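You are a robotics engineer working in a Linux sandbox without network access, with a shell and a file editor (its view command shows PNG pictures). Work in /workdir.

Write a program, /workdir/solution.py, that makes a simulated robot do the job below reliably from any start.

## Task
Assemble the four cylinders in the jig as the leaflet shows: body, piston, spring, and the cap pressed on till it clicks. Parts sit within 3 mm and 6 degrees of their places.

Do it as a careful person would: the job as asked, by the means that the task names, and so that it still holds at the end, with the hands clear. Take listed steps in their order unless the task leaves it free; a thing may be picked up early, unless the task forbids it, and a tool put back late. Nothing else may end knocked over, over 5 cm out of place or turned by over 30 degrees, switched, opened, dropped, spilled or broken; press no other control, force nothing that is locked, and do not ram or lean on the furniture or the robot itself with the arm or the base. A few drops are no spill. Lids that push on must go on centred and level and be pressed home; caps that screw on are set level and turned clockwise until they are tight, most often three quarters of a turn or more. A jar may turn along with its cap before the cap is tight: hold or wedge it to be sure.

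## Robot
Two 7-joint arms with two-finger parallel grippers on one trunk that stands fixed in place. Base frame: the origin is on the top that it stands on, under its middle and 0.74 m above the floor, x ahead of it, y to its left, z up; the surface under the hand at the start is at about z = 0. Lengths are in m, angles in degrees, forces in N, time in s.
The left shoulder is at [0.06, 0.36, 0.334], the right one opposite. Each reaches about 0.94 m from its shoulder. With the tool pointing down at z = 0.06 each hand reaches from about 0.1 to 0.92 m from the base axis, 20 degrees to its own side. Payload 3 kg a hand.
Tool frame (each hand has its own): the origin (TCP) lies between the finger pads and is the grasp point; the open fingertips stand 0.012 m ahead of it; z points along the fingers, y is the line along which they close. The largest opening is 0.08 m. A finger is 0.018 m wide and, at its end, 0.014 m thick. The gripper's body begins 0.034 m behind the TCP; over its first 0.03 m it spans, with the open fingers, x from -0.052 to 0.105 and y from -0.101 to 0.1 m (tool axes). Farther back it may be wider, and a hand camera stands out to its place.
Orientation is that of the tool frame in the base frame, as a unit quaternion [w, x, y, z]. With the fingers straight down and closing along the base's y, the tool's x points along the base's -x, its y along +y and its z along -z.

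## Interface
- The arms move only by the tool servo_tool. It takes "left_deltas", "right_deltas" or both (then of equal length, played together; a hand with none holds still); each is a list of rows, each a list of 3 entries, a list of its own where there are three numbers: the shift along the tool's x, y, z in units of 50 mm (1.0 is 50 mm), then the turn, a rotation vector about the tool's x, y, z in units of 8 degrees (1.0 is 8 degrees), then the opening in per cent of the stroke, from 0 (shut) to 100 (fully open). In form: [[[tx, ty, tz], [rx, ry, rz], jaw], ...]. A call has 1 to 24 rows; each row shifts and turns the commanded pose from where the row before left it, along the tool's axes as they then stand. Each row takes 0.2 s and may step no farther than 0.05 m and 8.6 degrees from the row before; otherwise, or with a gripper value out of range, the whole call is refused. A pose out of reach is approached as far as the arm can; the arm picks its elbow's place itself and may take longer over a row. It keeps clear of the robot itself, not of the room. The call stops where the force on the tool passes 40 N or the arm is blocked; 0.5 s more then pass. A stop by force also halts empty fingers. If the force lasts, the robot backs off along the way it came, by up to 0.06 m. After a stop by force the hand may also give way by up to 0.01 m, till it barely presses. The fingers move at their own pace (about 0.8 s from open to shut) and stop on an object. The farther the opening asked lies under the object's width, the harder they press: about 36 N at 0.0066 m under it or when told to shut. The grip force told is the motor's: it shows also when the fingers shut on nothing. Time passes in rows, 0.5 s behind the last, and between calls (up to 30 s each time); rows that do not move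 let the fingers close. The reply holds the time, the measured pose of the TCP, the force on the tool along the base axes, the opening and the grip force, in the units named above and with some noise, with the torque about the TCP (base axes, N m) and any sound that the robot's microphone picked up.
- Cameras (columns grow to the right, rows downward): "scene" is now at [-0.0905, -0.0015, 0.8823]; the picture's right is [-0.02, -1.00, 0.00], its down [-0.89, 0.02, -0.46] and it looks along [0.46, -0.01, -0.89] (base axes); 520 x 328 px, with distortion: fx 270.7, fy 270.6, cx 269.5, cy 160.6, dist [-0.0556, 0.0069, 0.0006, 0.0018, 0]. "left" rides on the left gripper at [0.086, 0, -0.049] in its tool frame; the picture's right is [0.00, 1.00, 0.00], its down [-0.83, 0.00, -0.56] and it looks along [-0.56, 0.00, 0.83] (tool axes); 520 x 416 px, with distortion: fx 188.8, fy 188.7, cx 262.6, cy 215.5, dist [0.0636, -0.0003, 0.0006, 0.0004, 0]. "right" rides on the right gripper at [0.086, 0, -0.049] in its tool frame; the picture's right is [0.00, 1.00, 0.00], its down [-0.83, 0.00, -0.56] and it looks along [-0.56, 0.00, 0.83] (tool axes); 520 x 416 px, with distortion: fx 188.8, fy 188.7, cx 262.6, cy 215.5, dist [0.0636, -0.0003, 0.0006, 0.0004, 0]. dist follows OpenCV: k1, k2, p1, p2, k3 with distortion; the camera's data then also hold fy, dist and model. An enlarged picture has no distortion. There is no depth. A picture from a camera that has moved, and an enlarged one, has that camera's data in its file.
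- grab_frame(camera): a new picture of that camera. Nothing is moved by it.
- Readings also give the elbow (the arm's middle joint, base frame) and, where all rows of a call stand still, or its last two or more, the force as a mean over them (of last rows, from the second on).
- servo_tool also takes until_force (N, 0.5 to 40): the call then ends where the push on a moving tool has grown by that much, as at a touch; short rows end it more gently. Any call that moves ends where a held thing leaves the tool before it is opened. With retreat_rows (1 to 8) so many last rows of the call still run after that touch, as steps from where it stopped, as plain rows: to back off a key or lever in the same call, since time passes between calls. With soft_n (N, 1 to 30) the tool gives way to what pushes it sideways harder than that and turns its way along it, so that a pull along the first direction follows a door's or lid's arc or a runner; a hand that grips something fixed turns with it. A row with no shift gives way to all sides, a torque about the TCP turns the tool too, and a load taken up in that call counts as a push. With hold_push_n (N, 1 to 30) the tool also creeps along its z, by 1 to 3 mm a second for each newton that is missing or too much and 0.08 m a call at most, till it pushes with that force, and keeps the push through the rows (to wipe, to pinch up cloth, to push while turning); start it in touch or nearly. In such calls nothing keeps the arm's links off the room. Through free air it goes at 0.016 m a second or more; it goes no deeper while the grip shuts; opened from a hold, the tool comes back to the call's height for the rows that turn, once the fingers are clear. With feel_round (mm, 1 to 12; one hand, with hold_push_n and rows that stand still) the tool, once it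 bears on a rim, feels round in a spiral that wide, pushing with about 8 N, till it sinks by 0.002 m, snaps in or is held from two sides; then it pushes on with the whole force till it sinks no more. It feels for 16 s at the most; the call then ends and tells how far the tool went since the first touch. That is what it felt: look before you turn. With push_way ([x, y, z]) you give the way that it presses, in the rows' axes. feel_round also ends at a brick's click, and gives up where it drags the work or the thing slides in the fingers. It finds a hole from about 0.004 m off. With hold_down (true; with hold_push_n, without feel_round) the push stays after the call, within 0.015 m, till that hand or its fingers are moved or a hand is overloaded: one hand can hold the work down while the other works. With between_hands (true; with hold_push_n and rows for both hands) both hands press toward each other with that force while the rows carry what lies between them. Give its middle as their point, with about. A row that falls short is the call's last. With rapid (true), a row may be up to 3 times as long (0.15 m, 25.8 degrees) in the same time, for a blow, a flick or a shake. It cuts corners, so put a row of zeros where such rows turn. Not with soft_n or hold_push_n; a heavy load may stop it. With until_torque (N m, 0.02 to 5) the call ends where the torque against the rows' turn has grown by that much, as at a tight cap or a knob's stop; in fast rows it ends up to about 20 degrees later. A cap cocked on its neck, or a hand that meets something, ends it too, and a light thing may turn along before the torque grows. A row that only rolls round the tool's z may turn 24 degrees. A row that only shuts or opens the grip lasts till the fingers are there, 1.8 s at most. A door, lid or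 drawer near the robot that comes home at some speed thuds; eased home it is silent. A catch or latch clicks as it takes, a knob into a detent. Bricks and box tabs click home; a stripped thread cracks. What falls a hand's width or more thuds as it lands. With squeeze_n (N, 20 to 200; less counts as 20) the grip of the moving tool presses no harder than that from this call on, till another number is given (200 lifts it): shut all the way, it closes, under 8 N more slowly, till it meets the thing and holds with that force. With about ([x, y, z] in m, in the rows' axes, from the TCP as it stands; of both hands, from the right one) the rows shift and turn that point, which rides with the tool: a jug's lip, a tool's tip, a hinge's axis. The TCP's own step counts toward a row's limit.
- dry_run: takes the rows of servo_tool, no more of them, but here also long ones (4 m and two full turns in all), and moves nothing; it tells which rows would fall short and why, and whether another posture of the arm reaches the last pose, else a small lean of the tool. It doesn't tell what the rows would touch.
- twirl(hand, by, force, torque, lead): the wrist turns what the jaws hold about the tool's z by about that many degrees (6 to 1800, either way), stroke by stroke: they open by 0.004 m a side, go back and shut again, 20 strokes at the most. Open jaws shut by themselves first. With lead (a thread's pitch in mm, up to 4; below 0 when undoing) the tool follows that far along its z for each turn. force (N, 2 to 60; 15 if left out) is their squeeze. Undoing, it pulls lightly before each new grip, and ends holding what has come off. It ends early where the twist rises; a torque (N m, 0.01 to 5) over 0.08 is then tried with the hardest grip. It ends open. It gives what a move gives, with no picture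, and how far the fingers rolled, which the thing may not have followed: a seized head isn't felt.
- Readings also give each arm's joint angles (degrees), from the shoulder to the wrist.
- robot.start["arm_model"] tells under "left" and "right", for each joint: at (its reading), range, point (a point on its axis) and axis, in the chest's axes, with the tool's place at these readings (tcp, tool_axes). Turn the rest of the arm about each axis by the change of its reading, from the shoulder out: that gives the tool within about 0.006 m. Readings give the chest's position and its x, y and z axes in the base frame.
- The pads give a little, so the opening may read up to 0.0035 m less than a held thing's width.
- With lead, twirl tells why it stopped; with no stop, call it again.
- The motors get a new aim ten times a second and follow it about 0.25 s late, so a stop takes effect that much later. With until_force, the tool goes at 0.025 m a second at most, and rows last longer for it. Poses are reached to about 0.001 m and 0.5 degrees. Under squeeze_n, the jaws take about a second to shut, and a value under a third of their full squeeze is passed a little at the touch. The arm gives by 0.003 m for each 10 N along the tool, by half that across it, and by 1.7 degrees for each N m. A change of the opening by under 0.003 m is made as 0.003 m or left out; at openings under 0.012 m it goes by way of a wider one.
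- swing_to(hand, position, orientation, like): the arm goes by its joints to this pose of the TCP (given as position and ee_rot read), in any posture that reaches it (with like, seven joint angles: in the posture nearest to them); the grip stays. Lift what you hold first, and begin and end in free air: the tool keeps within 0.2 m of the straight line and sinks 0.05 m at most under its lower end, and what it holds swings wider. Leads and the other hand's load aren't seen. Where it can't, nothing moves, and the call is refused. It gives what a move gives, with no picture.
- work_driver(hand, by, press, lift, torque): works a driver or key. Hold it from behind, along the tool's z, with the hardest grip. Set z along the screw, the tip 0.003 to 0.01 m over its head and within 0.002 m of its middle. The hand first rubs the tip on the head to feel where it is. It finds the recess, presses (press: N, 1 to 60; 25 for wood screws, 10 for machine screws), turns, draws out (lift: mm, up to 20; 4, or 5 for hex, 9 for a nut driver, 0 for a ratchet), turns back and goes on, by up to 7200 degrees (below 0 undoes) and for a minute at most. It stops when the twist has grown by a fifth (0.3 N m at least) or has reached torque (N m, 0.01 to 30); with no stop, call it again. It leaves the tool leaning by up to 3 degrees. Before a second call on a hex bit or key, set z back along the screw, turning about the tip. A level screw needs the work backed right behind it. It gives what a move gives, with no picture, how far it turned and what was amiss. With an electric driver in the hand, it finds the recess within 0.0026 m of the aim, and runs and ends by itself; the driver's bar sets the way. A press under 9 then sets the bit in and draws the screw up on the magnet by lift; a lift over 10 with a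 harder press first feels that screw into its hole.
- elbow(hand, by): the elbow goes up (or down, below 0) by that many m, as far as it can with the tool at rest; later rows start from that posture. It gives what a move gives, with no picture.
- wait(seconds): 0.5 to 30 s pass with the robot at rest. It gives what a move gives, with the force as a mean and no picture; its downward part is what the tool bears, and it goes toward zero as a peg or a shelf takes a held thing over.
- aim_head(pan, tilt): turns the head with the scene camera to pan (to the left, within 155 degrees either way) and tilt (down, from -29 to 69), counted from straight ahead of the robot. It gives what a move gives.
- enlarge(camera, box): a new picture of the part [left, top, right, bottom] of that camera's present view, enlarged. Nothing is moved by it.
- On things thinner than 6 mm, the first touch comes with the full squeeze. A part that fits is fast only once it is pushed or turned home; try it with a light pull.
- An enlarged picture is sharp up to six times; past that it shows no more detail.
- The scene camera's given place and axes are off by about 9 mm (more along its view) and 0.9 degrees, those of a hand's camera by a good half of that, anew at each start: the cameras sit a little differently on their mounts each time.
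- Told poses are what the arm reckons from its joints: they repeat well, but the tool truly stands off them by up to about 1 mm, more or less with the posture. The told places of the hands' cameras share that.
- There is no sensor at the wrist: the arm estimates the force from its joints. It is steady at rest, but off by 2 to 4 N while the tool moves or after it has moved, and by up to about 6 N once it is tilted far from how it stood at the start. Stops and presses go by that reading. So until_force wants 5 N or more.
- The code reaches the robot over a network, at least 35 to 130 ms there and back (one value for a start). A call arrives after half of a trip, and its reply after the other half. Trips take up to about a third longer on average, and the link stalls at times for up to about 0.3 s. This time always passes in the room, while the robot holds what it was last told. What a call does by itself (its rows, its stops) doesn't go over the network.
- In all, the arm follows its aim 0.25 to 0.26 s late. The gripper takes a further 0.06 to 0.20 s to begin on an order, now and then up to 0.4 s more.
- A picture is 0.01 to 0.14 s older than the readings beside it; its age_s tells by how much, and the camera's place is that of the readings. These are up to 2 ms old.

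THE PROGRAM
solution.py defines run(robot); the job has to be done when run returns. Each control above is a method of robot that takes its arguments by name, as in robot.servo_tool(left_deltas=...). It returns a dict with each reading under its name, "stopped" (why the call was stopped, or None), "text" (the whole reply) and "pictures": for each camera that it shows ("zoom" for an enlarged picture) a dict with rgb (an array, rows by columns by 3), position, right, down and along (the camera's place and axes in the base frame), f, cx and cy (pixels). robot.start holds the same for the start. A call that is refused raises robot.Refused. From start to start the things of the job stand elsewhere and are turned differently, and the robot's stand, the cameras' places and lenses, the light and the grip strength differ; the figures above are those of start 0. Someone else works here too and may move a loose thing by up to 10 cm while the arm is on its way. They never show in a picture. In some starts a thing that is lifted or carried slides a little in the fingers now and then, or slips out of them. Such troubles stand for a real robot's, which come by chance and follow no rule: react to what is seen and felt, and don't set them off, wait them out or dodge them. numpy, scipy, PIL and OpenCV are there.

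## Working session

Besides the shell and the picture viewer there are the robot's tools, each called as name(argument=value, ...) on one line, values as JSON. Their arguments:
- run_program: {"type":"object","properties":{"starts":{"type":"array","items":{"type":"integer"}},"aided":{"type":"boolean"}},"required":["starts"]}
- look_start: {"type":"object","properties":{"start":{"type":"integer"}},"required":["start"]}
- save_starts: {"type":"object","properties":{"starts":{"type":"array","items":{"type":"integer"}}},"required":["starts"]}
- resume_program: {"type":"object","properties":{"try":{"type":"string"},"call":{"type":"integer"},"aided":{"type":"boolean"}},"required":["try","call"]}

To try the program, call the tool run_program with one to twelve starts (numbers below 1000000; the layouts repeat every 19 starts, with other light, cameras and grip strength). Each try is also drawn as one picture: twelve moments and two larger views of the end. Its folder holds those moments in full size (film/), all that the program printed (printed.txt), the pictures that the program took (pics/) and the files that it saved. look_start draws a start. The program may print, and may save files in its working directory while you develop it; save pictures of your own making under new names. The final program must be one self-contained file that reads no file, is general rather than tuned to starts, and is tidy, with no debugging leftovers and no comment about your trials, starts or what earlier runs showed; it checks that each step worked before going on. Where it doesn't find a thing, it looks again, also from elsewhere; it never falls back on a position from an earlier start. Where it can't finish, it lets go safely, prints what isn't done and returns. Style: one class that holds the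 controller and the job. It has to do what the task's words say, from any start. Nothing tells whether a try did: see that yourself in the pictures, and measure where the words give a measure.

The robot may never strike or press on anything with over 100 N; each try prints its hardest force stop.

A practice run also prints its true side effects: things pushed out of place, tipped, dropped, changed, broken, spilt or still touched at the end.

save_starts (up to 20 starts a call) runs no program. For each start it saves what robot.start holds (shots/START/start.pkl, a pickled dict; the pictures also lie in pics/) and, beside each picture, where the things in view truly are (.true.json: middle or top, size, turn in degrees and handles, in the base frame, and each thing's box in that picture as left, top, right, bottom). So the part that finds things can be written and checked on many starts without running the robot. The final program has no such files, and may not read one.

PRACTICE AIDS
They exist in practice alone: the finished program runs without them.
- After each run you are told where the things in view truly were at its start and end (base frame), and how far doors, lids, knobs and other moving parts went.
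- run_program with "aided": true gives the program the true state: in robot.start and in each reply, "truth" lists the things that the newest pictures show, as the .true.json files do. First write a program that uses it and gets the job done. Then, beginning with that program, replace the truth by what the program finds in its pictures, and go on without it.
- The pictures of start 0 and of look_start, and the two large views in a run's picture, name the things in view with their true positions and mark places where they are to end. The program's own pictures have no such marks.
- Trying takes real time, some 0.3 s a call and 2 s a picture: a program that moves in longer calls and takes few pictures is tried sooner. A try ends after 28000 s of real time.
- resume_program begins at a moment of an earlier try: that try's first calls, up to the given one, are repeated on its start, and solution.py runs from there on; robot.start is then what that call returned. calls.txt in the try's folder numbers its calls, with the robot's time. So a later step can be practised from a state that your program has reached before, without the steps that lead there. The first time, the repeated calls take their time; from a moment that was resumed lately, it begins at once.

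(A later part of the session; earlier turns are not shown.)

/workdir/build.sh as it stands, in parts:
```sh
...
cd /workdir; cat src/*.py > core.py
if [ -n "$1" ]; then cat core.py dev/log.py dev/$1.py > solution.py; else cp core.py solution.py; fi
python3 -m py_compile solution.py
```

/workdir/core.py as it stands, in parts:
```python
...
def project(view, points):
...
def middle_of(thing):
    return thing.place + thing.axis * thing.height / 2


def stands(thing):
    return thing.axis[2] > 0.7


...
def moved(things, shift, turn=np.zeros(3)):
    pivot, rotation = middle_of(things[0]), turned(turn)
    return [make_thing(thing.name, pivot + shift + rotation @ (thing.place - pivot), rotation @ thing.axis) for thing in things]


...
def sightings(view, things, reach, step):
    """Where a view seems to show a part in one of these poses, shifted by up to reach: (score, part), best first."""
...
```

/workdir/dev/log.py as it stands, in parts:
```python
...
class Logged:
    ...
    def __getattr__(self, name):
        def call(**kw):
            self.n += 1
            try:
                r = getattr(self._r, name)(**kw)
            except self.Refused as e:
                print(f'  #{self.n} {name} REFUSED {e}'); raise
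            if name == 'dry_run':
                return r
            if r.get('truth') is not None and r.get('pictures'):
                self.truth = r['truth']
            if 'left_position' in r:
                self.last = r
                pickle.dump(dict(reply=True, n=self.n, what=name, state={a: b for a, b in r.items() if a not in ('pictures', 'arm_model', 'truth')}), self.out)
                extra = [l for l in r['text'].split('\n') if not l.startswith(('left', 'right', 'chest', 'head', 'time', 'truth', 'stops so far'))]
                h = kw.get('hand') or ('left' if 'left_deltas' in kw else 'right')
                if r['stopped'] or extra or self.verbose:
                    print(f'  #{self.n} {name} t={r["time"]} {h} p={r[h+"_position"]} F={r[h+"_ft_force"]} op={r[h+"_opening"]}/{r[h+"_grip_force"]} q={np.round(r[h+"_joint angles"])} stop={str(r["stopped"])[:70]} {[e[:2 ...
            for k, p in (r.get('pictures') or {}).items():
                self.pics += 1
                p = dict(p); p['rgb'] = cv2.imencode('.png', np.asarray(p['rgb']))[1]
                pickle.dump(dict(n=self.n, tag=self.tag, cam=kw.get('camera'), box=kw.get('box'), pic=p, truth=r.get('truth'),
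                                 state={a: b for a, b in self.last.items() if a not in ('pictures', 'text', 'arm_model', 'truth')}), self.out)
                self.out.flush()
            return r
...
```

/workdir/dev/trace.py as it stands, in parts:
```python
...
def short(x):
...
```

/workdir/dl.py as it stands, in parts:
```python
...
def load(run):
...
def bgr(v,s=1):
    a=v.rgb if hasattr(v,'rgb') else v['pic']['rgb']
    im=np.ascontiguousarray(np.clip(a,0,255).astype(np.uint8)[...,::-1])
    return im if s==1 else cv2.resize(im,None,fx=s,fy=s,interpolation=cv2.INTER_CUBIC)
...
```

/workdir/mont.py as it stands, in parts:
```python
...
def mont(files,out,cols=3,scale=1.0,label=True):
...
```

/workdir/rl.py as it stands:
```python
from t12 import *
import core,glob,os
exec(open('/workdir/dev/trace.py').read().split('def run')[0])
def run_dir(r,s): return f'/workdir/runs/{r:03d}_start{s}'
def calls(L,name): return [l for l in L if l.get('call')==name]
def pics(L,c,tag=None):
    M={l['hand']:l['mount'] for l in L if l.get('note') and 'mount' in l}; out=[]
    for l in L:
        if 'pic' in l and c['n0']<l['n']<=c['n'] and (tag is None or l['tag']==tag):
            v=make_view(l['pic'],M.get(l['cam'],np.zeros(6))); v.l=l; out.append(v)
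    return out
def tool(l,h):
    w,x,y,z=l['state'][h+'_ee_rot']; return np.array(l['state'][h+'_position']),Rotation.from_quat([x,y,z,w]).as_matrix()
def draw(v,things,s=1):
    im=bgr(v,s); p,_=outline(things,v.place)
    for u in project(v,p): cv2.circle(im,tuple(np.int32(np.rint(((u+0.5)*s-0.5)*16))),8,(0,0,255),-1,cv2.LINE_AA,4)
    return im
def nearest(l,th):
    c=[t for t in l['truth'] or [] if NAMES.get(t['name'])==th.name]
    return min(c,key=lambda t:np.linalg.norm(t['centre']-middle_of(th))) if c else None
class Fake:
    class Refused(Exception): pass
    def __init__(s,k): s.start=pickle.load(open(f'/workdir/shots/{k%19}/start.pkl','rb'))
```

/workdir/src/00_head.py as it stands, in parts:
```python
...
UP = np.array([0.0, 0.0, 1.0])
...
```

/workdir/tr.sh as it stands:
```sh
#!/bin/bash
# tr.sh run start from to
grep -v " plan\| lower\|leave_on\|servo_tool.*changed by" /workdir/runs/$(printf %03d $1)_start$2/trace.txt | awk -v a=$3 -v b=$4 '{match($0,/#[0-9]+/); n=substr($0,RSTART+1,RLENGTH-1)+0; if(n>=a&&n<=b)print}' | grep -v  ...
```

```bash
cd /workdir && sed -i 's/"'"'"'stops so far'"'"'"/&/' dev/log.py && python3 - <<'E'
import re
s=open('dev/log.py').read()
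s=s.replace("'truth', 'stops so far'))]","'truth', 'stops so far', 'hardest press'))]")
open('dev/log.py','w').write(s)
E
grep -n "hardest press" runs/020_start2/trace.txt | head -3 | cut -c1-400; ls runs/020_start8 runs/020_start8/film | head -40; cat t12.py | head -40; cat mont.py
```

```text
102:  #260 servo_tool t=417.8 left p=[0.6912, 0.1979, 0.3572] F=[0.3, 0.5, 0.8] op=0.0218/0.0 q=[ 7. 19.  7. 89.  1. 74. 23.] stop=stopped in row 17 (left hand): the arm was blocked (hand on something  ['the left wrist leant on something, up to 40 N', 'hardest press of base, trunk or arm so far: 32 N']
103:  #261 servo_tool t=418.7 left p=[0.6932, 0.1959, 0.3561] F=[1.2, -0.9, -0.2] op=0.0218/0.0 q=[ 8. 19.  7. 89.  1. 73. 23.] stop=stopped in row 2 (left hand): the force on the tool passed its limit a ['hardest press of base, trunk or arm so far: 32 N']
104:  #262 servo_tool t=419.6 left p=[0.6945, 0.1905, 0.3497] F=[1.9, -0.1, 0.2] op=0.0218/0.0 q=[ 8. 19.  7. 90.  1. 71. 24.] stop=stopped in row 2 (left hand): the force on the tool passed its limit a ['hardest press of base, trunk or arm so far: 32 N']
runs/020_start8:
calls.txt
film
film.png
log.pkl
pics
printed.txt
solution.py
trace.txt

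runs/020_start8/film:
00_0s.png
01_38s.png
02_88s.png
03_153s.png
04_219s.png
05_307s.png
06_472s.png
07_653s.png
08_806s.png
09_945s.png
10_1168s.png
11_1299s.png
from dl import *
from core import *
import sys,time,pickle
NAMES={'black cylinder body':'black body','red cylinder body':'red body','silver cylinder body':'silver body','small silver piston':'silver piston','large black piston':'black piston','return spring':'spring','blue end cap':'cap'}
def truth(s):
    return [t for t in pickle.load(open(f'cache/map{s}.pkl','rb'))[3] if t['name'] in NAMES]
def aim(v):
    d=v.axes@np.r_[(np.array(v.rgb.shape[1::-1])/2-v.centre)/v.focal,1]; return v.place-d*v.place[2]/d[2]
if __name__=='__main__':
  for s in sys.argv[1:]:
    L=load('cache/s'+s); V=views(L,'tile'); T=truth(s); t0=time.time()
    out={}
    for name,z,tilt in [('black body',.003,0),('black body',.028,0),('red body',.003,0),('silver piston',.003,0),('black piston',.003,0),('cap',.003,0),('spring',.003,0),('spring',.002,90)]:
        pk=[]
        for v in V:
            c=aim(v)+UP*z
            things=[resting(name,c,tilt,y) for y in (range(0,180,15) if tilt else [0])]
            sh,m=match_map(v,things,0.13,0.001); m=m.max(0)
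            for i in np.argwhere((m==ndimage.maximum_filter(m,15))&(m>0.15)): pk.append((m[tuple(i)],c+sh[tuple(i)]))
        pk.sort(key=lambda p:-p[0]); keep=[]
        for p in pk:
            if all(np.linalg.norm(p[1]-q[1])>0.012 for q in keep): keep.append(p)
        o=[]
        for sc,p in keep[:9]:
            t=min(T,key=lambda t:np.linalg.norm(np.array(t['centre'][:2])-p[:2])); d=np.linalg.norm(np.array(t['centre'][:2])-p[:2])
            o.append(f"{sc:.2f}"+(''.join(w[0] for w in NAMES[t['name']].split()).upper()+('L' if t['tilt'] else '') if d<0.008 else '-'))
        print(s,name,z,tilt,len(keep),' '.join(o))
    print(time.time()-t0)
import sys,cv2,numpy as np
def mont(files,out,cols=3,scale=1.0,label=True):
    ims=[cv2.imread(f) if isinstance(f,str) else f for f in files]
    h=max(i.shape[0] for i in ims); w=max(i.shape[1] for i in ims)
    T=[]
    for f,i in zip(files,ims):
        t=np.zeros((h,w,3),np.uint8); t[:i.shape[0],:i.shape[1]]=i
        if scale!=1: t=cv2.resize(t,None,fx=scale,fy=scale,interpolation=cv2.INTER_CUBIC if scale>1 else cv2.INTER_AREA)
        if label and isinstance(f,str): cv2.putText(t,f.split('/')[-1][:-4],(3,12),0,0.4,(0,255,255),1)
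        T.append(t)
    while len(T)%cols: T.append(T[0]*0)
    cv2.imwrite(out,np.vstack([np.hstack(T[j:j+cols]) for j in range(0,len(T),cols)]))
if __name__=='__main__':
    mont(sys.argv[4:],sys.argv[1],int(sys.argv[2]),float(sys.argv[3]))
```

```bash
cd /workdir && ./tr.sh 20 8 0 2000 200 | grep -v "hardest press" | grep -n "spring" | head -50
```

```text
45:    #277-279 t=409 measure[right, [<spring [417.8, 145.6, 0.0] UP>], 0.0120, 30.0000] -> [<spring [418.6, 146.6, 0.0] UP>] | off truth [0.6, 0.6, 0.0] tilt 0
46:    #279-284 t=420 grip[<spring [418.6, 146.6, 0.0] UP>, right, [418.6, 146.6, 13.5], R(yaw 90 tilt 0)] -> None held <spring [0.5, -0.0, 13.1] ax[0.0, 0.0, -1.0]> holds True
50:    #296-298 t=436 measure[right, [<spring [181.9, 71.2, 0.0] UP>], 0.0120, 105.0000] -> [<spring [182.3, 71.2, 0.0] UP>] | off truth [1.3, 0.2, 0.0] tilt 0
51:    #298-303 t=446 grip[<spring [182.3, 71.2, 0.0] UP>, right, [182.3, 71.2, 13.5], R(yaw 105 tilt 0)] -> None held <spring [0.1, -0.0, 13.4] ax[0.0, 0.0, -1.0]> holds True
55:    #315-317 t=471 measure[left, [<spring [485.2, 268.4, 0.0] UP>], 0.0120, 105.0000] -> None
56:  #317-324 t=479 search_near[left, spring, [485.2, 268.4, 0.0]] -> None <spring [375.3, -64.8, 7.0] ax[-0.97, 0.26, 0.0]> <spring [485.4, 269.1, 0.0] UP>
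58:    #325-327 t=487 measure[left, [<spring [485.4, 269.1, 0.0] UP>], 0.0120, 105.0000] -> None
59:  #327-335 t=496 search_near[left, spring, [485.4, 269.1, 0.0]] -> None <spring [375.3, -64.8, 7.0] ax[-0.97, 0.26, 0.0]> <spring [486.5, 268.6, 0.0] UP>
61:    #336-338 t=503 measure[left, [<spring [486.5, 268.6, 0.0] UP>], 0.0120, 105.0000] -> None
62:  #338-358 t=518 search_near[left, spring, [486.5, 268.6, 0.0]] -> None <spring [375.3, -64.8, 7.0] ax[-0.97, 0.26, 0.0]>
64:    #359-363 t=529 measure[left, [<spring [375.3, -64.8, 7.0] ax[-0.97, 0.26, 0.0]>], 0.0120, 165.0000] -> [<spring [375.2, -64.1, 7.0] ax[-0.99, 0.16, 0.0]>] | off truth [-1.7, -2.0, 0.0] tilt 90
65:    #363-368 t=540 grip[<spring [375.2, -64.1, 7.0] ax[-0.99, 0.16, 0.0]>, left, [368.3, -63.0, 15.9], R(yaw 171 tilt -20)] -> None held <spring [-3.4, -0.0, 10.2] ax[0.94, 0.0, -0.34]> holds True
68:    #376-378 t=557 measure[left, [<spring [170.2, 18.1, 0.0] UP>], 0.0120, -120.0000] -> None
69:  #378-398 t=573 search_near[left, spring, [170.2, 18.1, 0.0]] -> None <spring [171.5, -14.0, 7.0] ax[0.0, 1.0, 0.0]>
71:    #399-401 t=580 measure[left, [<spring [171.5, -14.0, 7.0] ax[0.0, 1.0, 0.0]>], 0.0120, 90.0000] -> [<spring [172.1, -14.2, 7.0] ax[-0.1, 0.99, 0.0]>] | off truth [1.4, -0.2, 0.0] tilt 90
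72:    #401-408 t=597 grip[<spring [172.1, -14.2, 7.0] ax[-0.1, 0.99, 0.0]>, left, [171.4, -7.2, 15.9], R(yaw 96 tilt -20)] -> None held <spring [-3.6, -0.0, 11.5] ax[0.94, 0.0, -0.34]> holds True
75:    #419-421 t=624 measure[right, [<spring [169.9, 18.3, 0.0] UP>], 0.0120, -0.0000] -> [<spring [171.1, 15.2, 0.0] UP>] | off truth [1.1, 0.2, 0.0] tilt 180
76:    #421-426 t=634 grip[<spring [171.1, 15.2, 0.0] UP>, right, [171.1, 15.2, 13.5], R(yaw 0 tilt 0)] -> None held <spring [0.7, 0.0, 12.7] ax[0.0, -0.0, -1.0]> holds True
80:  #436-513 t=710 search_all[] -> None <cap [472.3, -372.5, 5.4] UP> <cap [405.5, -359.8, 4.9] UP> <cap [338.9, -347.3, 5.6] UP> <cap [271.8, -334.2, 3.9] UP> <spring [261.6, -104.7, 11.0] ax[0.0, 1.0,
81:    #514-516 t=720 measure[right, [<spring [261.6, -104.7, 11.0] ax[0.0, 1.0, 0.0]>], 0.0120, 60.0000] -> [<spring [261.4, -105.7, 11.0] ax[0.0, 1.0, 0.0]>]
82:    #516-525 t=737 grip[<spring [261.4, -105.7, 11.0] ax[0.0, 1.0, 0.0]>, right, [261.4, -98.7, 23.9], R(yaw 60 tilt -20)] -> None held None holds False
83:  #525-549 t=760 search_near[right, spring, [261.6, -104.7, 11.0]] -> None <spring [326.0, -110.7, 11.0] ax[0.26, 0.97, 0.0]>
85:    #551-555 t=775 measure[left, [<spring [326.0, -110.7, 11.0] ax[0.26, 0.97, 0.0]>], 0.0120, 105.0000] -> [<spring [325.9, -110.4, 11.0] ax[0.05, 1.0, 0.0]>] | off truth [28.3, -99.4, -18.0] tilt 18
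86:    #555-564 t=790 grip[<spring [325.9, -110.4, 11.0] ax[0.05, 1.0, 0.0]>, left, [326.9, -106.3, 19.9], R(yaw 102 tilt -20)] -> None held None holds False
87:  #564-586 t=811 search_near[left, spring, [326.0, -110.7, 11.0]] -> None 
91:  #661-737 t=935 search_all[] -> None <cap [472.3, -372.5, 5.4] UP> <cap [405.5, -359.8, 4.9] UP> <cap [338.9, -347.3, 5.6] UP> <cap [271.8, -334.2, 3.9] UP> <spring [261.2, -104.9, 11.0] ax[0.0, 1.0,
92:    #739-742 t=951 measure[left, [<spring [261.2, -104.9, 11.0] ax[0.0, 1.0, 0.0]>], 0.0120, -105.0000] -> None
93:  #742-762 t=968 search_near[left, spring, [261.2, -104.9, 11.0]] -> None 
189:Not done: cylinder 4 from the left lacks spring, cap.
```

```bash
cd /workdir && cat dl.py && cat > t38.py <<'E'
from rl import *
from mont import mont
L=load(run_dir(20,8))
ims=[]
for c in calls(L,'measure'):
    if c['args'][1][0].name=='spring':
        for v in pics(L,c,'measure'):
            th=c['args'][1][0]
            d=v.place-middle_of(th)
            guesses = [th] if stands(th) else [moved([th], 0, UP * turn)[0] for turn in np.radians(np.arange(-30, 31, 6))]
            s=sightings(v,guesses,0.012,0.0005)
            print(c['n'],short(th),np.round(d,3),[round(x[0],2) for x in s[:3]])
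            im=cv2.resize(bgr(v),(260,208),interpolation=cv2.INTER_AREA); cv2.putText(im,str(c['n']),(3,14),0,0.5,(0,255,255),1); ims.append(im)
mont(ims,'v/a.png',5)
E
python3 t38.py
```

```text
import pickle,cv2,numpy as np,glob
np.set_printoptions(precision=4,suppress=True,linewidth=200)
def load(run):
    if isinstance(run,int): run=glob.glob(f'/workdir/runs/{run:03d}_*')[0]
    L=[]
    with open(run+'/log.pkl','rb') as f:
        while True:
            try: l=pickle.load(f)
            except Exception: break
            if 'pic' in l: l['pic']['rgb']=cv2.imdecode(l['pic']['rgb'],1)
            L.append(l)
    return L
def bgr(v,s=1):
    a=v.rgb if hasattr(v,'rgb') else v['pic']['rgb']
    im=np.ascontiguousarray(np.clip(a,0,255).astype(np.uint8)[...,::-1])
    return im if s==1 else cv2.resize(im,None,fx=s,fy=s,interpolation=cv2.INTER_CUBIC)
def views(L,tag,rigid=True):
    import core
    M={l['hand']:l['mount'] for l in L if l.get('note') and 'mount' in l}
    out=[]
    for l in L:
        if l.get('tag')==tag and 'pic' in l:
            v=core.make_view(l['pic'],M.get(l['cam'],np.zeros(6))); v.l=l; out.append(v)
    return out
def jigs(L): return {l['hand']:l['jig'] for l in L if l.get('note') and 'jig' in l}
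def ortho(v,low,high,z,step):
    import core
    g=core.level_grid(low,high,z,step); u=core.project(v,g)
    im=core.sample(v.rgb,u)*core.in_picture(v,u)[...,None]
    return np.ascontiguousarray(np.clip(im,0,255).astype(np.uint8)[::-1,::-1,::-1])

def recal(L):
    import core
    for l in L:
        if l.get('note') and 'mount' in l:
            l['mount'],l['jig']=core.fit_mount([v for v in views(L,'cal') if v.l['cam']==l['hand']],l['jig'])
    return L
279 <spring [417.8, 145.6, 0.0] ax[0.0, 0.0, 1.0]> [ 0.001 -0.001  0.207] [0.91]
298 <spring [181.9, 71.2, 0.0] ax[0.0, 0.0, 1.0]> [0.002 0.001 0.158] [0.84]
317 <spring [485.2, 268.4, 0.0] ax[0.0, 0.0, 1.0]> [0.004 0.033 0.159] [0.33]
327 <spring [485.4, 269.1, 0.0] ax[0.0, 0.0, 1.0]> [-0.001  0.003  0.161] []
338 <spring [486.5, 268.6, 0.0] ax[0.0, 0.0, 1.0]> [0.005 0.034 0.16 ] [0.32]
363 <spring [375.3, -64.8, 7.0] ax[-0.97, 0.26, 0.0]> [-0.003  0.     0.16 ] [0.6]
378 <spring [170.2, 18.1, 0.0] ax[0.0, 0.0, 1.0]> [ 0.001 -0.003  0.161] []
401 <spring [171.5, -14.0, 7.0] ax[0.0, 1.0, 0.0]> [0.002 0.001 0.159] [0.59]
421 <spring [169.9, 18.3, 0.0] ax[0.0, 0.0, 1.0]> [ 0.002 -0.003  0.158] [0.85]
516 <spring [261.6, -104.7, 11.0] ax[0.0, 1.0, 0.0]> [0.002 0.001 0.159] [0.46]
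555 <spring [326.0, -110.7, 11.0] ax[0.26, 0.97, 0.0]> [-0.001  0.004  0.159] [0.45]
742 <spring [261.2, -104.9, 11.0] ax[0.0, 1.0, 0.0]> [-0.002 -0.002  0.161] [0.42]
```

View /workdir/v/a.png

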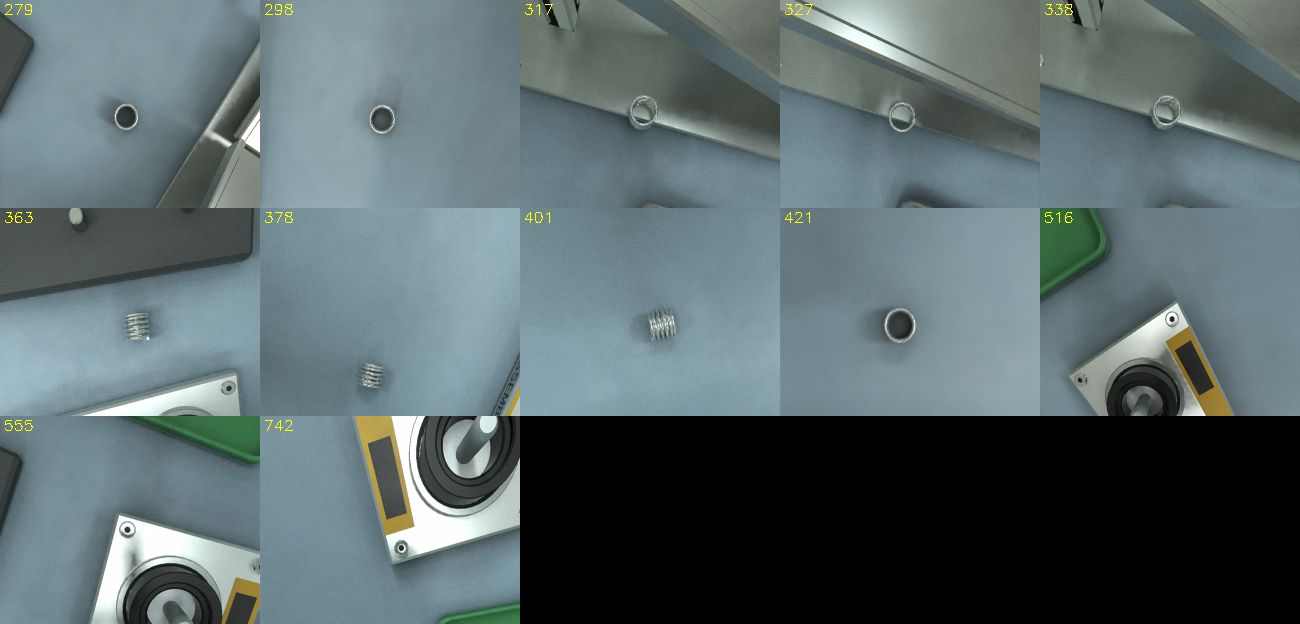

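```bash
cd /workdir && cat > t39.py <<'E'
from rl import *
from mont import mont
L=load(run_dir(20,8))
ims=[]
for c in calls(L,'measure'):
    if c['n'] in (279,298,317,327,363,401):
        for v in pics(L,c,'measure'):
            th=c['args'][1][0]
            u=project(v,middle_of(th)).astype(int)
            im=bgr(v)[max(u[1]-60,0):u[1]+60,u[0]-60:u[0]+60]
            ims.append(cv2.resize(im,None,fx=3,fy=3,interpolation=cv2.INTER_CUBIC)); print(v.rgb.shape,v.focal, [t for t in v.l['truth'] if 'spring' in t['name']][:1])
mont(ims,'v/a.png',3)
E
python3 t39.py | cut -c1-500
```

```text
(417, 520, 3) [644.5 644.5] [{'name': 'return spring', 'centre': [0.181, 0.071, 0.007], 'size': [0.014, 0.014, 0.014], 'yaw': -57.0, 'tilt': 0, 'foot_top_z': [0.0, 0.014]}]
(417, 520, 3) [533.8 533.8] [{'name': 'return spring', 'centre': [0.181, 0.071, 0.007], 'size': [0.014, 0.014, 0.014], 'yaw': -57.0, 'tilt': 0, 'foot_top_z': [0.0, 0.014]}]
(417, 520, 3) [585.8 585.8] [{'name': 'return spring', 'centre': [0.299, 0.064, 0.029], 'size': [0.014, 0.014, 0.014], 'yaw': -66.0, 'tilt': 0, 'foot_top_z': [0.022, 0.036]}]
(417, 520, 3) [538.6 538.6] [{'name': 'return spring', 'centre': [0.299, 0.064, 0.029], 'size': [0.014, 0.014, 0.014], 'yaw': -66.0, 'tilt': 0, 'foot_top_z': [0.022, 0.036]}]
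(417, 520, 3) [526.3 526.3] [{'name': 'return spring', 'centre': [0.299, 0.064, 0.029], 'size': [0.014, 0.014, 0.014], 'yaw': -66.0, 'tilt': 0, 'foot_top_z': [0.022, 0.036]}]
(417, 520, 3) [553.1 553.1] [{'name': 'return spring', 'centre': [0.299, 0.064, 0.029], 'size': [0.014, 0.014, 0.014], 'yaw': -66.0, 'tilt': 0, 'foot_top_z': [0.022, 0.036]}]
```

View /workdir/v/a.png

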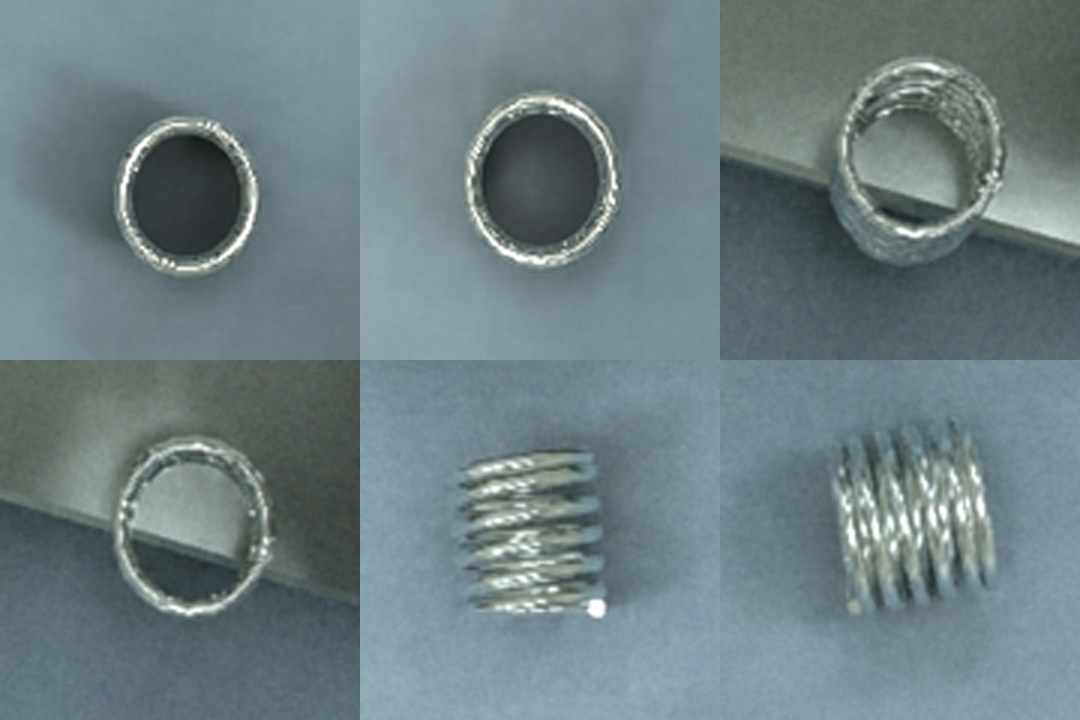

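```bash
cd /workdir && cat > t40.py <<'E'
from rl import *
LAY=pickle.load(open('cache/layouts.pkl','rb'))
for s in range(19):
    J,bench,T=LAY[s]
    print(s,np.round(J['left'][:2],3),[(round(t['centre'][0],3),round(t['centre'][1],3),t['foot_top_z'][0],t['tilt']) for t in T if 'spring' in t['name']])
E
python3 t40.py; grep -i -A25 "at its start\|truly" runs/020_start8/printed.txt | head -5; ls shots | head -30
```

```text
0 [ 0.261 -0.021] [(0.39, 0.07, -0.003, 90), (0.521, -0.101, 0.0, 0), (0.389, 0.241, 0.0, 0), (0.512, 0.03, 0.0, 0)]
1 [0.262 0.08 ] [(0.515, 0.034, 0.0, 0), (0.176, 0.005, 0.0, 0), (0.136, -0.221, -0.003, 90), (0.395, -0.343, -0.003, 90)]
2 [ 0.261 -0.22 ] [(0.483, -0.168, 0.0, 0), (0.507, -0.661, 0.0, 0), (0.437, 0.095, 0.001, 90), (0.145, -0.023, 0.0, 0)]
3 [ 0.262 -0.021] [(0.49, 0.386, 0.0, 0), (0.464, -0.088, 0.0, 0), (0.144, -0.102, 0.0, 0), (0.148, -0.019, 0.0, 0)]
4 [0.261 0.03 ] [(0.506, 0.133, 0.0, 0), (0.13, 0.063, 0.0, 0), (0.156, 0.135, 0.0, 0), (0.446, -0.216, 0.01, 0)]
5 [ 0.262 -0.02 ] [(0.484, -0.006, 0.0, 0), (0.575, -0.365, -0.003, 90), (0.165, -0.005, 0.0, 0), (0.374, -0.316, -0.003, 90)]
6 [0.262 0.08 ] [(0.515, 0.184, 0.0, 0), (0.467, -0.059, 0.0, 0), (0.369, 0.03, 0.0, 0), (0.313, -0.173, 0.004, 0)]
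7 [ 0.262 -0.02 ] [(0.536, 0.281, 0.0, 0), (0.189, 0.199, 0.0, 0), (0.209, 0.01, 0.0, 0), (0.364, -0.427, 0.0, 0)]
8 [0.262 0.03 ] [(0.486, 0.268, 0.004, 0), (0.418, 0.146, 0.0, 0), (0.37, -0.061, -0.003, 90), (0.181, 0.071, 0.0, 0)]
9 [0.211 0.08 ] [(0.389, -0.056, 0.0, 0), (0.446, 0.102, 0.0, 0), (0.301, 0.112, 0.0, 0), (0.13, 0.196, 0.0, 0)]
10 [0.261 0.079] [(0.417, -0.073, 0.0, 0), (0.485, -0.067, -0.003, 90), (0.208, 0.038, 0.0, 0), (0.207, -0.036, 0.0, 0)]
11 [0.262 0.08 ] [(0.458, -0.134, 0.0, 0), (0.378, -0.052, 0.0, 0), (0.291, -0.099, 0.01, 0), (0.355, 0.077, 0.0, 0)]
12 [ 0.262 -0.119] [(0.488, -0.178, 0.0, 0), (0.479, -0.103, 0.0, 0), (0.281, 0.044, 0.0, 0), (0.171, 0.092, 0.0, 0)]
13 [0.261 0.079] [(0.49, 0.112, 0.0, 0), (0.3, 0.254, 0.0, 0), (0.4, -0.05, -0.003, 90), (0.161, -0.172, 0.0, 0)]
14 [0.262 0.03 ] [(0.366, 0.003, 0.0, 0), (0.376, 0.103, 0.0, 0), (0.207, 0.283, 0.0, 0), (0.221, -0.073, 0.0, 0)]
15 [0.261 0.08 ] [(0.368, 0.073, 0.0, 0), (0.39, -0.183, 0.004, 0), (0.436, 0.209, 0.0, 0), (0.46, 0.048, -0.003, 90)]
16 [0.262 0.03 ] [(0.576, 0.326, 0.0, 0), (0.486, 0.034, 0.0, 0), (0.377, 0.106, 0.0, 0), (0.214, 0.095, 0.0, 0)]
17 [ 0.262 -0.02 ] [(0.484, 0.092, 0.0, 0), (0.144, 0.026, 0.0, 0), (0.343, 0.042, 0.0, 0), (0.237, 0.199, 0.0, 0)]
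18 [ 0.261 -0.02 ] [(0.502, 0.07, 0.0, 0), (0.373, 0.257, 0.001, 90), (0.164, -0.046, 0.0, 0), (0.35, -0.124, 0.0, 0)]
0
1
10
11
12
13
14
15
16
17
18
2
3
4
5
6
7
8
9
```

View /workdir/runs/020_start8/film/04_219s.png

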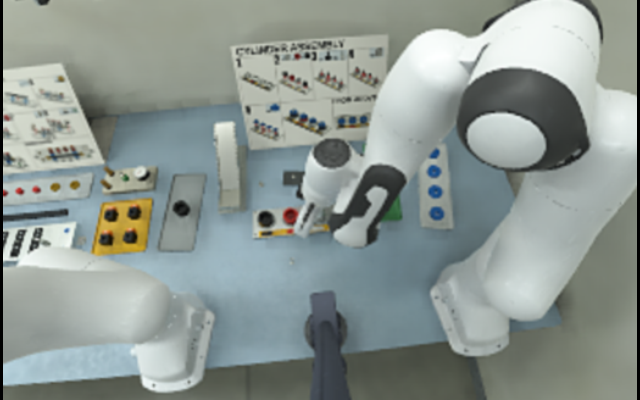

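```bash
cd /workdir && cat > t41.py <<'E'
from rl import *
import collections,re
C=collections.Counter()
for d in glob.glob('runs/02*')+glob.glob('runs/01[6-9]*'):
    for l in load(d):
        if l.get('reply'):
            st=l['state']['stopped']
            if st: C[l['what']+': '+re.sub(r'[-\d.]+','N',st)[:260]]+=1
for k,v in C.most_common(): print(v,k)
LAY=pickle.load(open('cache/layouts.pkl','rb'))
print([round(float(np.degrees(LAY[s][0]['left'][3])),1) for s in range(19)])
E
python3 t41.py; cat t23.py
```

```text
from t12 import *
from multiprocessing import Pool
cv2.setNumThreads(1)
def one(s):
    L=load(f'cache/s{s}'); V=views(L,'tile'); T=truth(s); H,_,J,_=pickle.load(open(f'cache/map{s}.pkl','rb')); t0=time.time()
    for v in V: v.spot=aim(v)*[1,1,0]; v.reach=0.12
    low=ndimage.minimum_filter(H,9)<0.06; known=[]; out=[]; jig=J['left']
    def is_open(th):
        m=middle_of(th); l=(m-jig[:3])[:2]
        return low[map_cells(m)] and not (-0.005<l[0]<0.07 and abs(l[1])<0.14) and all(gap(th,k)>0.8*(k.width+th.width)/2+0.004 for k in known)
    for name,tilt in [(n,0) for n in PARTS]+[('spring',90)]:
        f=find_parts(V,name,tilt,is_open); o=[]
        for sc,th in f[:6]:
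            t=min(T,key=lambda t:np.linalg.norm(np.array(t['centre'][:2])-middle_of(th)[:2])); d=(middle_of(th)-t['centre'])*1e3
            ok=np.hypot(*d[:2])<6 and NAMES[t['name']]==name
            out.append((s,name,tilt,sc,ok,d))
            if sc>0.55 and name!='spring' or sc>0.65: known.append(th)
    print(s,'%.0fs'%(time.time()-t0),end=' ',flush=True)
    return out
if __name__=='__main__':
    O=sum(Pool(2).map(one,range(19)),[]); print()
    for key in sorted({o[1:3] for o in O}):
        g=[o for o in O if o[1:3]==key and o[4]]; b=[o for o in O if o[1:3]==key and not o[4]]
        n=sum(NAMES[t['name']]==key[0] and (t['tilt']>45)==(key[1]>45) for s in range(19) for t in truth(s))
        d=np.array([o[5] for o in g])
        print(key,len(g),'of',n,'scores',np.sort([o[3] for o in g])[:4].round(2),'d',d.min(0).round(1),d.max(0).round(1),'false',len(b),np.sort([o[3] for o in b])[::-1][:8].round(2))Traceback (most recent call last):
  File "/workdir/t41.py", line 5, in <module>
    for l in load(d):
             ~~~~^^^
  File "/workdir/dl.py", line 6, in load
    with open(run+'/log.pkl','rb') as f:
         ~~~~^^^^^^^^^^^^^^^^^^^^^
FileNotFoundError: [Errno 2] No such file or directory: 'runs/019_start0/log.pkl'
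```

```bash
cd /workdir && ./tr.sh 20 2 0 330 220 | grep -v "hardest press" | head -70; grep " plan" runs/020_start2/trace.txt | head -40 | cut -c1-170
```

```text
  #3-16 t=28 calibrate -> 5
  #58-70 t=82 calibrate -> 5
wanted ['black body', 'red body', 'silver body', 'black body'] missing {}
#0-111 t=110 survey[] -> None
    #113-115 t=144 measure[left, [<black body [367.2, -19.4, 27.8] UP>], 0.0120, -90.0000] -> [<black body [367.8, -20.6, 27.8] UP>] | off truth [-0.2, -0.6, -0.7] tilt 0
    #115-120 t=154 grip[<black body [367.8, -20.6, 27.8] UP>, left, [367.8, -20.6, 55.8], R(yaw -75 tilt 0)] -> None held <black body [-0.4, -0.1, 27.9] ax[-0.0, 0.0, -1.0]> holds True
    #120-122 t=155 measure[left, [<seat [297.9, -117.7, 14.0] UP>], 0.0060, -45.0004] -> [<seat [297.7, -118.4, 14.0] UP>]
  #120-127 t=162 insert[left, 0] -> True
#111-130 t=164 add_part[0] -> None stacks [1, 0, 0, 0] clicked []
    #132-134 t=169 measure[left, [<red body [403.2, 117.1, 3.8] UP>], 0.0120, 15.0000] -> [<red body [404.4, 117.2, 3.8] UP>] | off truth [-0.6, 0.2, -0.7] tilt 0
    #134-139 t=179 grip[<red body [404.4, 117.2, 3.8] UP>, left, [404.4, 117.2, 31.8], R(yaw -15 tilt 0)] -> None held <red body [0.3, -0.0, 28.2] ax[0.01, 0.0, -1.0]> holds True
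    #139-141 t=185 measure[left, [<seat [297.7, -185.7, 14.0] UP>], 0.0060, -74.9996] -> [<seat [297.8, -186.7, 14.0] UP>]
  #147 servo_tool t=195.5 left p=[0.297, -0.1855, 0.0427] F=[1.6, -2.2, 0.2] op=0.0384/27.1 q=[ 46.  37.  20. 115. -24.  31.   9.] stop=stopped in row 3 (left hand): it sank and bears again, or is held from ['the left to
  #139-147 t=196 insert[left, 1] -> True
#130-150 t=198 add_part[1] -> None stacks [1, 1, 0, 0] clicked []
    #152-154 t=203 measure[left, [<silver body [259.2, 119.0, 4.3] UP>], 0.0120, -75.0000] -> [<silver body [259.8, 118.4, 4.3] UP>] | off truth [-1.2, -0.6, -0.2] tilt 0
    #154-159 t=213 grip[<silver body [259.8, 118.4, 4.3] UP>, left, [259.8, 118.4, 34.2], R(yaw -60 tilt 15)] -> None held <silver body [-7.7, 0.0, 28.4] ax[0.26, -0.0, -0.97]> holds True
    #159-161 t=218 measure[left, [<seat [297.4, -253.7, 14.0] UP>], 0.0060, -105.0293] -> [<seat [297.6, -254.2, 14.0] UP>]
  #159-166 t=225 insert[left, 2] -> True
#150-169 t=228 add_part[2] -> None stacks [1, 1, 1, 0] clicked []
    #171-173 t=233 measure[left, [<black body [331.6, 118.2, 5.0] UP>], 0.0120, -45.0000] -> [<black body [332.7, 117.3, 5.0] UP>] | off truth [-0.3, -0.7, 0.5] tilt 0
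    #173-178 t=243 grip[<black body [332.7, 117.3, 5.0] UP>, left, [332.7, 117.3, 33.0], R(yaw -75 tilt 0)] -> None held <black body [0.1, -0.0, 28.3] ax[-0.0, 0.0, -1.0]> holds True
    #178-180 t=248 measure[left, [<seat [297.2, -321.7, 14.0] UP>], 0.0060, -45.0001] -> [<seat [297.9, -321.4, 14.0] UP>]
  #178-185 t=255 insert[left, 3] -> True
#169-188 t=258 add_part[3] -> None stacks [1, 1, 1, 1] clicked []
    #191-193 t=276 measure[right, [<silver piston [367.9, -440.6, 3.5] UP>], 0.0120, 150.0000] -> [<silver piston [367.8, -439.5, 3.5] UP>] | off truth [-0.2, 1.5, -1.0] tilt 0
    #193-200 t=291 grip[<silver piston [367.8, -439.5, 3.5] UP>, right, [367.8, -439.5, 43.9], R(yaw 180 tilt -20)] -> None held <silver piston [13.6, -0.1, 37.9] ax[-0.34, 0.0, -0.94]> holds True
    #200-204 t=300 measure[right, [<black body [297.7, -118.4, 14.0] UP>], 0.0060, -120.0549] -> [<black body [298.2, -116.9, 14.0] UP>] | off truth [0.2, 1.1, -0.5] tilt 0
  #200-211 t=316 insert[right, 0] -> True
#188-214 t=319 add_part[0] -> None stacks [2, 1, 1, 1] clicked []
    #218-222 t=337 measure[left, [<black piston [307.6, -440.9, 2.4] UP>], 0.0120, -90.0000] -> [<black piston [307.1, -441.2, 2.4] UP>] | off truth [-0.9, 0.8, -2.1] tilt 0
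    #222-227 t=348 grip[<black piston [307.1, -441.2, 2.4] UP>, left, [307.1, -441.2, 43.3], R(yaw 120 tilt 30)] -> None held <black piston [-19.6, 0.0, 35.9] ax[0.5, -0.0, -0.87]> holds True
    #227-229 t=352 measure[left, [<red body [297.8, -186.7, 14.0] UP>], 0.0060, 104.9941] -> [<red body [296.1, -185.6, 14.0] UP>] | off truth [-0.9, 0.4, -0.5] tilt 0
  #227-234 t=361 insert[left, 1] -> True
#214-237 t=364 add_part[1] -> None stacks [2, 2, 1, 1] clicked []
    #241-243 t=375 measure[right, [<black piston [487.8, -438.8, 3.0] UP>], 0.0120, -15.0000] -> [<black piston [487.9, -438.3, 3.0] UP>] | off truth [-0.1, 1.7, -1.5] tilt 0
    #243-248 t=386 grip[<black piston [487.9, -438.3, 3.0] UP>, right, [487.9, -438.3, 42.4], R(yaw -15 tilt -10)] -> None held <black piston [7.3, -0.2, 38.7] ax[-0.17, 0.01, -0.98]> holds True
    #248-250 t=390 measure[right, [<silver body [297.6, -254.2, 14.0] UP>], 0.0060, -150.0507] -> [<silver body [298.6, -253.4, 14.0] UP>] | off truth [0.6, 0.6, -0.5] tilt 0
        #250-252 t=395 withdraw[right] -> None
      #250-252 t=395 travel[right, [298.1, -253.6, 98.4], R(yaw -150 tilt -10)] -> False
    #250-252 t=395 come_over[right, [298.1, -253.6, 63.4], R(yaw -150 tilt -10)] -> False
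  #248-252 t=395 insert[right, 2] -> False
  #252-257 t=407 put_down[right] -> None
#237-257 t=407 add_part[2] -> None stacks [2, 2, 1, 1] clicked []
  #260 servo_tool t=417.8 left p=[0.6912, 0.1979, 0.3572] F=[0.3, 0.5, 0.8] op=0.0218/0.0 q=[ 7. 19.  7. 89.  1. 74. 23.] stop=stopped in row 17 (left hand): the arm was blocked (hand on something  ['the left wrist leant
        #259-262 t=420 travel[left, [725.5, 59.5, 119.0], R(yaw 15 tilt 8)] -> False
        #262-265 t=422 travel[left, [725.5, 59.5, 169.0], R(yaw 15 tilt 8)] -> False
        #265-268 t=425 travel[left, [709.1, 55.1, 151.9], R(yaw 15 tilt 22)] -> False
        #268-271 t=428 travel[left, [725.5, 59.5, 229.0], R(yaw 15 tilt 8)] -> False
        #271-274 t=431 travel[left, [676.6, 112.8, 119.0], R(yaw 70 tilt 8)] -> False
      #259-274 t=431 look_down[left, [649.8, 39.2, 19.5], 0.1600, -30.0000] -> False
    #259-274 t=431 measure[left, [<black piston [649.8, 39.2, 0.0] UP>], 0.0120, -30.0000] -> None
  #276 servo_tool t=435.8 left p=[0.6631, 0.0525, 0.2869] F=[1.7, -1.1, 0.3] op=0.0795/0.0 q=[17. 30. 12. 82. -2. 75. 31.] stop=stopped in row 4 (left hand): the arm was blocked (hand on something o ['the left wrist lean
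  #277 servo_tool t=437.9 left p=[0.6626, 0.0429, 0.2888] F=[2.6, -1.7, 1.2] op=0.0795/0.1 q=[18. 31. 12. 81. -2. 76. 29.] stop=stopped in row 1 (left hand): the arm was blocked (hand on something o ['the left wrist lean
  #278 servo_tool t=439.7 left p=[0.6624, 0.0409, 0.2896] F=[2.5, 0.8, -0.1] op=0.0795/0.1 q=[18. 31. 12. 80. -2. 76. 29.] stop=stopped in row 1 (left hand): the arm was blocked (hand on something o ['the left wrist lean
        #275-278 t=440 travel[left, [678.2, 39.2, 289.5], R(yaw 0 tilt 8)] -> False
  #279 servo_tool t=441.8 left p=[0.648, 0.0391, 0.2869] F=[1.0, -0.3, 0.6] op=0.0795/0.0 q=[18. 31. 12. 81. -1. 79. 29.] stop=stopped in row 2 (left hand): the arm was blocked (hand on something o ['the left wrist leant
  #280 servo_tool t=443.8 left p=[0.6377, 0.0381, 0.2853] F=[3.5, 0.2, -0.5] op=0.0795/0.1 q=[17. 31. 13. 81.  0. 81. 29.] stop=stopped in row 2 (left hand): the arm was blocked (hand on something o ['the left wrist lean
  #281 servo_tool t=445.1 left p=[0.6418, 0.0375, 0.2839] F=[1.8, 0.5, 0.1] op=0.0795/0.0 q=[17. 33. 13. 77.  1. 84. 28.] stop=stopped in row 2 (left hand): the arm was blocked (hand on something o ['the left wrist leant
        #278-281 t=445 travel[left, [661.2, 39.2, 272.4], R(yaw 0 tilt 22)] -> False
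  #282 servo_tool t=445.9 left p=[0.6417, 0.0378, 0.284] F=[2.1, 0.5, 0.3] op=0.0795/0.1 q=[17. 33. 13. 77.  1. 84. 28.] stop=stopped in row 2 (left hand): the arm was blocked (hand on something o ['the left wrist leant 
  #283 servo_tool t=446.6 left p=[0.6414, 0.0383, 0.2841] F=[2.4, 0.4, 0.0] op=0.0795/0.0 q=[17. 33. 13. 77.  1. 84. 28.] stop=stopped in row 2 (left hand): the arm was blocked (hand on something o ['the left wrist leant
  #284 servo_tool t=447.4 left p=[0.6414, 0.0385, 0.2842] F=[2.1, 0.3, -0.3] op=0.0795/0.1 q=[17. 33. 13. 77.  1. 84. 28.] stop=stopped in row 2 (left hand): the arm was blocked (hand on something o ['the left wrist lean
        #281-284 t=447 travel[left, [678.2, 39.2, 339.5], R(yaw 0 tilt 8)] -> False
  #285 servo_tool t=448.2 left p=[0.6407, 0.0383, 0.2845] F=[2.4, 0.3, -0.3] op=0.0795/0.1 q=[17. 33. 13. 77.  1. 84. 28.] stop=stopped in row 2 (left hand): the arm was blocked (hand on something o ['the left wrist lean
  #286 servo_tool t=449.0 left p=[0.6404, 0.0381, 0.2847] F=[2.3, 0.6, -0.3] op=0.0795/0.1 q=[17. 33. 13. 77.  1. 84. 28.] stop=stopped in row 2 (left hand): the arm was blocked (hand on something o ['the left wrist lean
  #287 servo_tool t=449.8 left p=[0.6398, 0.038, 0.2849] F=[2.1, 0.9, -0.7] op=0.0795/0.0 q=[17. 33. 13. 77.  1. 85. 28.] stop=stopped in row 2 (left hand): the arm was blocked (hand on something o ['the left wrist leant
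        #284-287 t=450 travel[left, [640.6, 39.2, 259.8], R(yaw 0 tilt 36)] -> False
  #288 servo_tool t=450.6 left p=[0.6394, 0.038, 0.2851] F=[2.2, 0.5, -0.5] op=0.0795/0.1 q=[17. 33. 13. 77.  1. 85. 28.] stop=stopped in row 2 (left hand): the arm was blocked (hand on something o ['the left wrist leant
  #289 servo_tool t=451.4 left p=[0.6388, 0.0379, 0.2852] F=[2.5, 0.5, -0.5] op=0.0795/0.1 q=[17. 33. 13. 77.  1. 85. 28.] stop=stopped in row 2 (left hand): the arm was blocked (hand on something o ['the left wrist lean
    #111-111 t=110 cpu0.4 plan -> [left, [367.2, -19.4, 55.8], R(yaw -90 tilt 0), q[51, 22, 0, 139, 0, 20, -39]]
    #115-115 t=144 cpu0.2 plan -> [left, [367.8, -20.6, 55.8], R(yaw -75 tilt 0), q[50, 22, 1, 138, -1, 20, -23]]
    #120-120 t=154 cpu0.0 plan -> [left, [297.6, -117.4, 43.9], R(yaw -45 tilt -0), q[63, 28, 1, 129, -1, 22, 20]]
    #130-130 t=164 cpu0.3 plan -> [left, [403.2, 117.1, 31.8], R(yaw 15 tilt 0), q[35, 20, 0, 150, 0, 10, 51]]
    #134-134 t=169 cpu0.2 plan -> [left, [404.4, 117.2, 31.8], R(yaw -15 tilt 0), q[36, 20, 0, 150, 1, 10, 20]]
    #139-139 t=179 cpu0.0 plan -> [left, [297.8, -186.1, 44.2], R(yaw -75 tilt 0), q[66, 35, 1, 116, -1, 30, -8]]
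    #150-150 t=198 cpu0.5 plan -> [left, [259.2, 119.0, 34.2], R(yaw -75 tilt 15), q[44, 12, 6, 160, -20, 23, -6]]
    #154-154 t=203 cpu0.3 plan -> [left, [259.8, 118.4, 34.2], R(yaw -60 tilt 15), q[49, 12, 2, 160, -7, 23, -3]]
    #159-159 t=213 cpu0.0 plan -> [left, [297.5, -253.5, 45.4], R(yaw -105 tilt 15), q[72, 48, -1, 88, -9, 57, -29]]
    #169-169 t=228 cpu0.3 plan -> [left, [331.6, 118.2, 33.0], R(yaw -45 tilt 0), q[21, 17, 13, 158, -33, 6, 21]]
    #173-173 t=233 cpu0.2 plan -> [left, [332.7, 117.3, 33.0], R(yaw -75 tilt 0), q[22, 17, 12, 158, -32, 6, -10]]
    #178-178 t=243 cpu0.0 plan -> [left, [297.3, -321.7, 44.3], R(yaw -45 tilt -0), q[70, 53, 1, 82, -1, 46, 26]]
    #188-188 t=258 cpu0.7 plan -> [right, [367.9, -440.6, 43.9], R(yaw 150 tilt -20), q[-15, 12, -1, 156, 10, 32, -175]]
    #193-193 t=276 cpu0.2 plan -> [right, [367.8, -439.5, 43.9], R(yaw 180 tilt -20), q[-15, 12, 1, 156, -9, 32, -185]]
    #200-200 t=291 cpu0.0 plan -> [right, [297.7, -118.4, 59.3], R(yaw -120 tilt -20), q[42, 11, 5, 153, -10, 36, -185]]
    #214-214 t=319 cpu0.6 plan -> [left, [307.6, -440.9, 42.7], R(yaw -90 tilt -20), q[72, 71, 0, 54, 10, 37, -25]]
    #222-222 t=337 cpu0.5 plan -> [left, [307.1, -441.2, 43.3], R(yaw 120 tilt 30), q[73, 67, -1, 65, -17, 19, -152]]
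    #227-227 t=348 cpu0.1 plan -> [left, [297.6, -186.0, 59.9], R(yaw 105 tilt 30), q[58, 35, 3, 131, -21, -15, -173]]
    #237-237 t=364 cpu0.5 plan -> [right, [487.8, -438.8, 42.4], R(yaw -15 tilt -10), q[-7, 20, -3, 153, 1, -3, 4]]
    #243-243 t=375 cpu0.1 plan -> [right, [487.9, -438.3, 42.4], R(yaw -15 tilt -10), q[-7, 20, -3, 153, 2, -3, 4]]
    #248-248 t=386 cpu2.0 plan -> [right, [297.1, -254.4, 58.4], R(yaw -150 tilt -10), q[-82, 56, 79, 166, -82, 61, -133]]
    #252-252 t=395 cpu0.2 plan -> [right, [650.0, 40.0, 40.4], R(yaw 60 tilt -10), q[34, 49, 0, 93, 9, 30, -34]]
    #257-257 t=407 cpu0.3 plan -> [left, [649.8, 39.2, 38.0], R(yaw -30 tilt 0), q[28, 45, 1, 97, -1, 38, -1]]
    #340-340 t=492 cpu0.3 plan -> [left, [648.1, 39.3, 36.5], R(yaw 60 tilt 0), q[29, 45, 0, 97, 0, 38, 88]]
    #377-377 t=531 cpu0.3 plan -> [right, [648.3, 38.6, 38.1], R(yaw 60 tilt -10), q[34, 48, 0, 94, 9, 29, -34]]
    #383-383 t=543 cpu0.2 plan -> [right, [648.2, 41.3, 38.1], R(yaw 60 tilt -10), q[34, 49, 0, 93, 9, 29, -34]]
    #442-442 t=603 cpu0.3 plan -> [right, [721.9, 92.2, 37.9], R(yaw 15 tilt -10), q[35, 66, 0, 60, -5, 45, 23]]
    #539-539 t=718 cpu0.3 plan -> [left, [722.2, 92.6, 38.2], R(yaw -15 tilt -10), q[22, 49, 0, 94, -3, 28, 9]]
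    #800-800 t=950 cpu0.6 plan -> [right, [427.9, -439.5, 43.8], R(yaw 45 tilt 15), q[-8, 15, -3, 152, -29, 25, -29]]
    #803-803 t=959 cpu0.3 plan -> [right, [428.1, -438.3, 43.8], R(yaw 15 tilt 15), q[-12, 16, 1, 150, -14, 29, -13]]
    #808-808 t=969 cpu1.8 plan -> [right, [298.9, -321.4, 59.8], R(yaw -0 tilt 15), q[-103, 75, 78, 166, -85, 80, 59]]
    #812-812 t=977 cpu0.2 plan -> [right, [260.0, 10.0, 41.8], R(yaw 60 tilt 15), q[62, 20, 0, 141, 1, 34, 1]]
    #818-818 t=992 cpu0.3 plan -> [left, [259.6, 9.6, 38.0], R(yaw -105 tilt 0), q[60, 17, 1, 154, -1, 9, -44]]
    #823-823 t=1006 cpu0.2 plan -> [left, [259.5, 8.6, 38.0], R(yaw -105 tilt 0), q[60, 17, 0, 153, -1, 9, -44]]
    #828-828 t=1016 cpu0.1 plan -> [left, [298.2, -320.4, 57.0], R(yaw -105 tilt -0), q[70, 51, 1, 82, -1, 47, -34]]
    #840-840 t=1034 cpu1.2 plan -> [left, [144.4, -22.0, 15.9], R(yaw 135 tilt -20), q[74, 23, 1, 143, 18, 33, -166]]
    #844-844 t=1044 cpu0.8 plan -> [left, [144.8, -22.6, 15.9], R(yaw 180 tilt -20), q[75, 22, 1, 147, 51, 25, -152]]
    #851-851 t=1062 cpu0.1 plan -> [left, [298.0, -117.0, 57.8], R(yaw -150 tilt -20), q[59, 27, 2, 127, 38, 31, -123]]
    #861-861 t=1077 cpu0.3 plan -> [left, [481.6, -167.3, 13.5], R(yaw 30 tilt 0), q[51, 49, 0, 95, 0, 37, 81]]
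    #866-866 t=1086 cpu0.1 plan -> [left, [481.1, -167.3, 13.5], R(yaw 30 tilt 0), q[51, 49, 0, 95, 0, 37, 81]]
```

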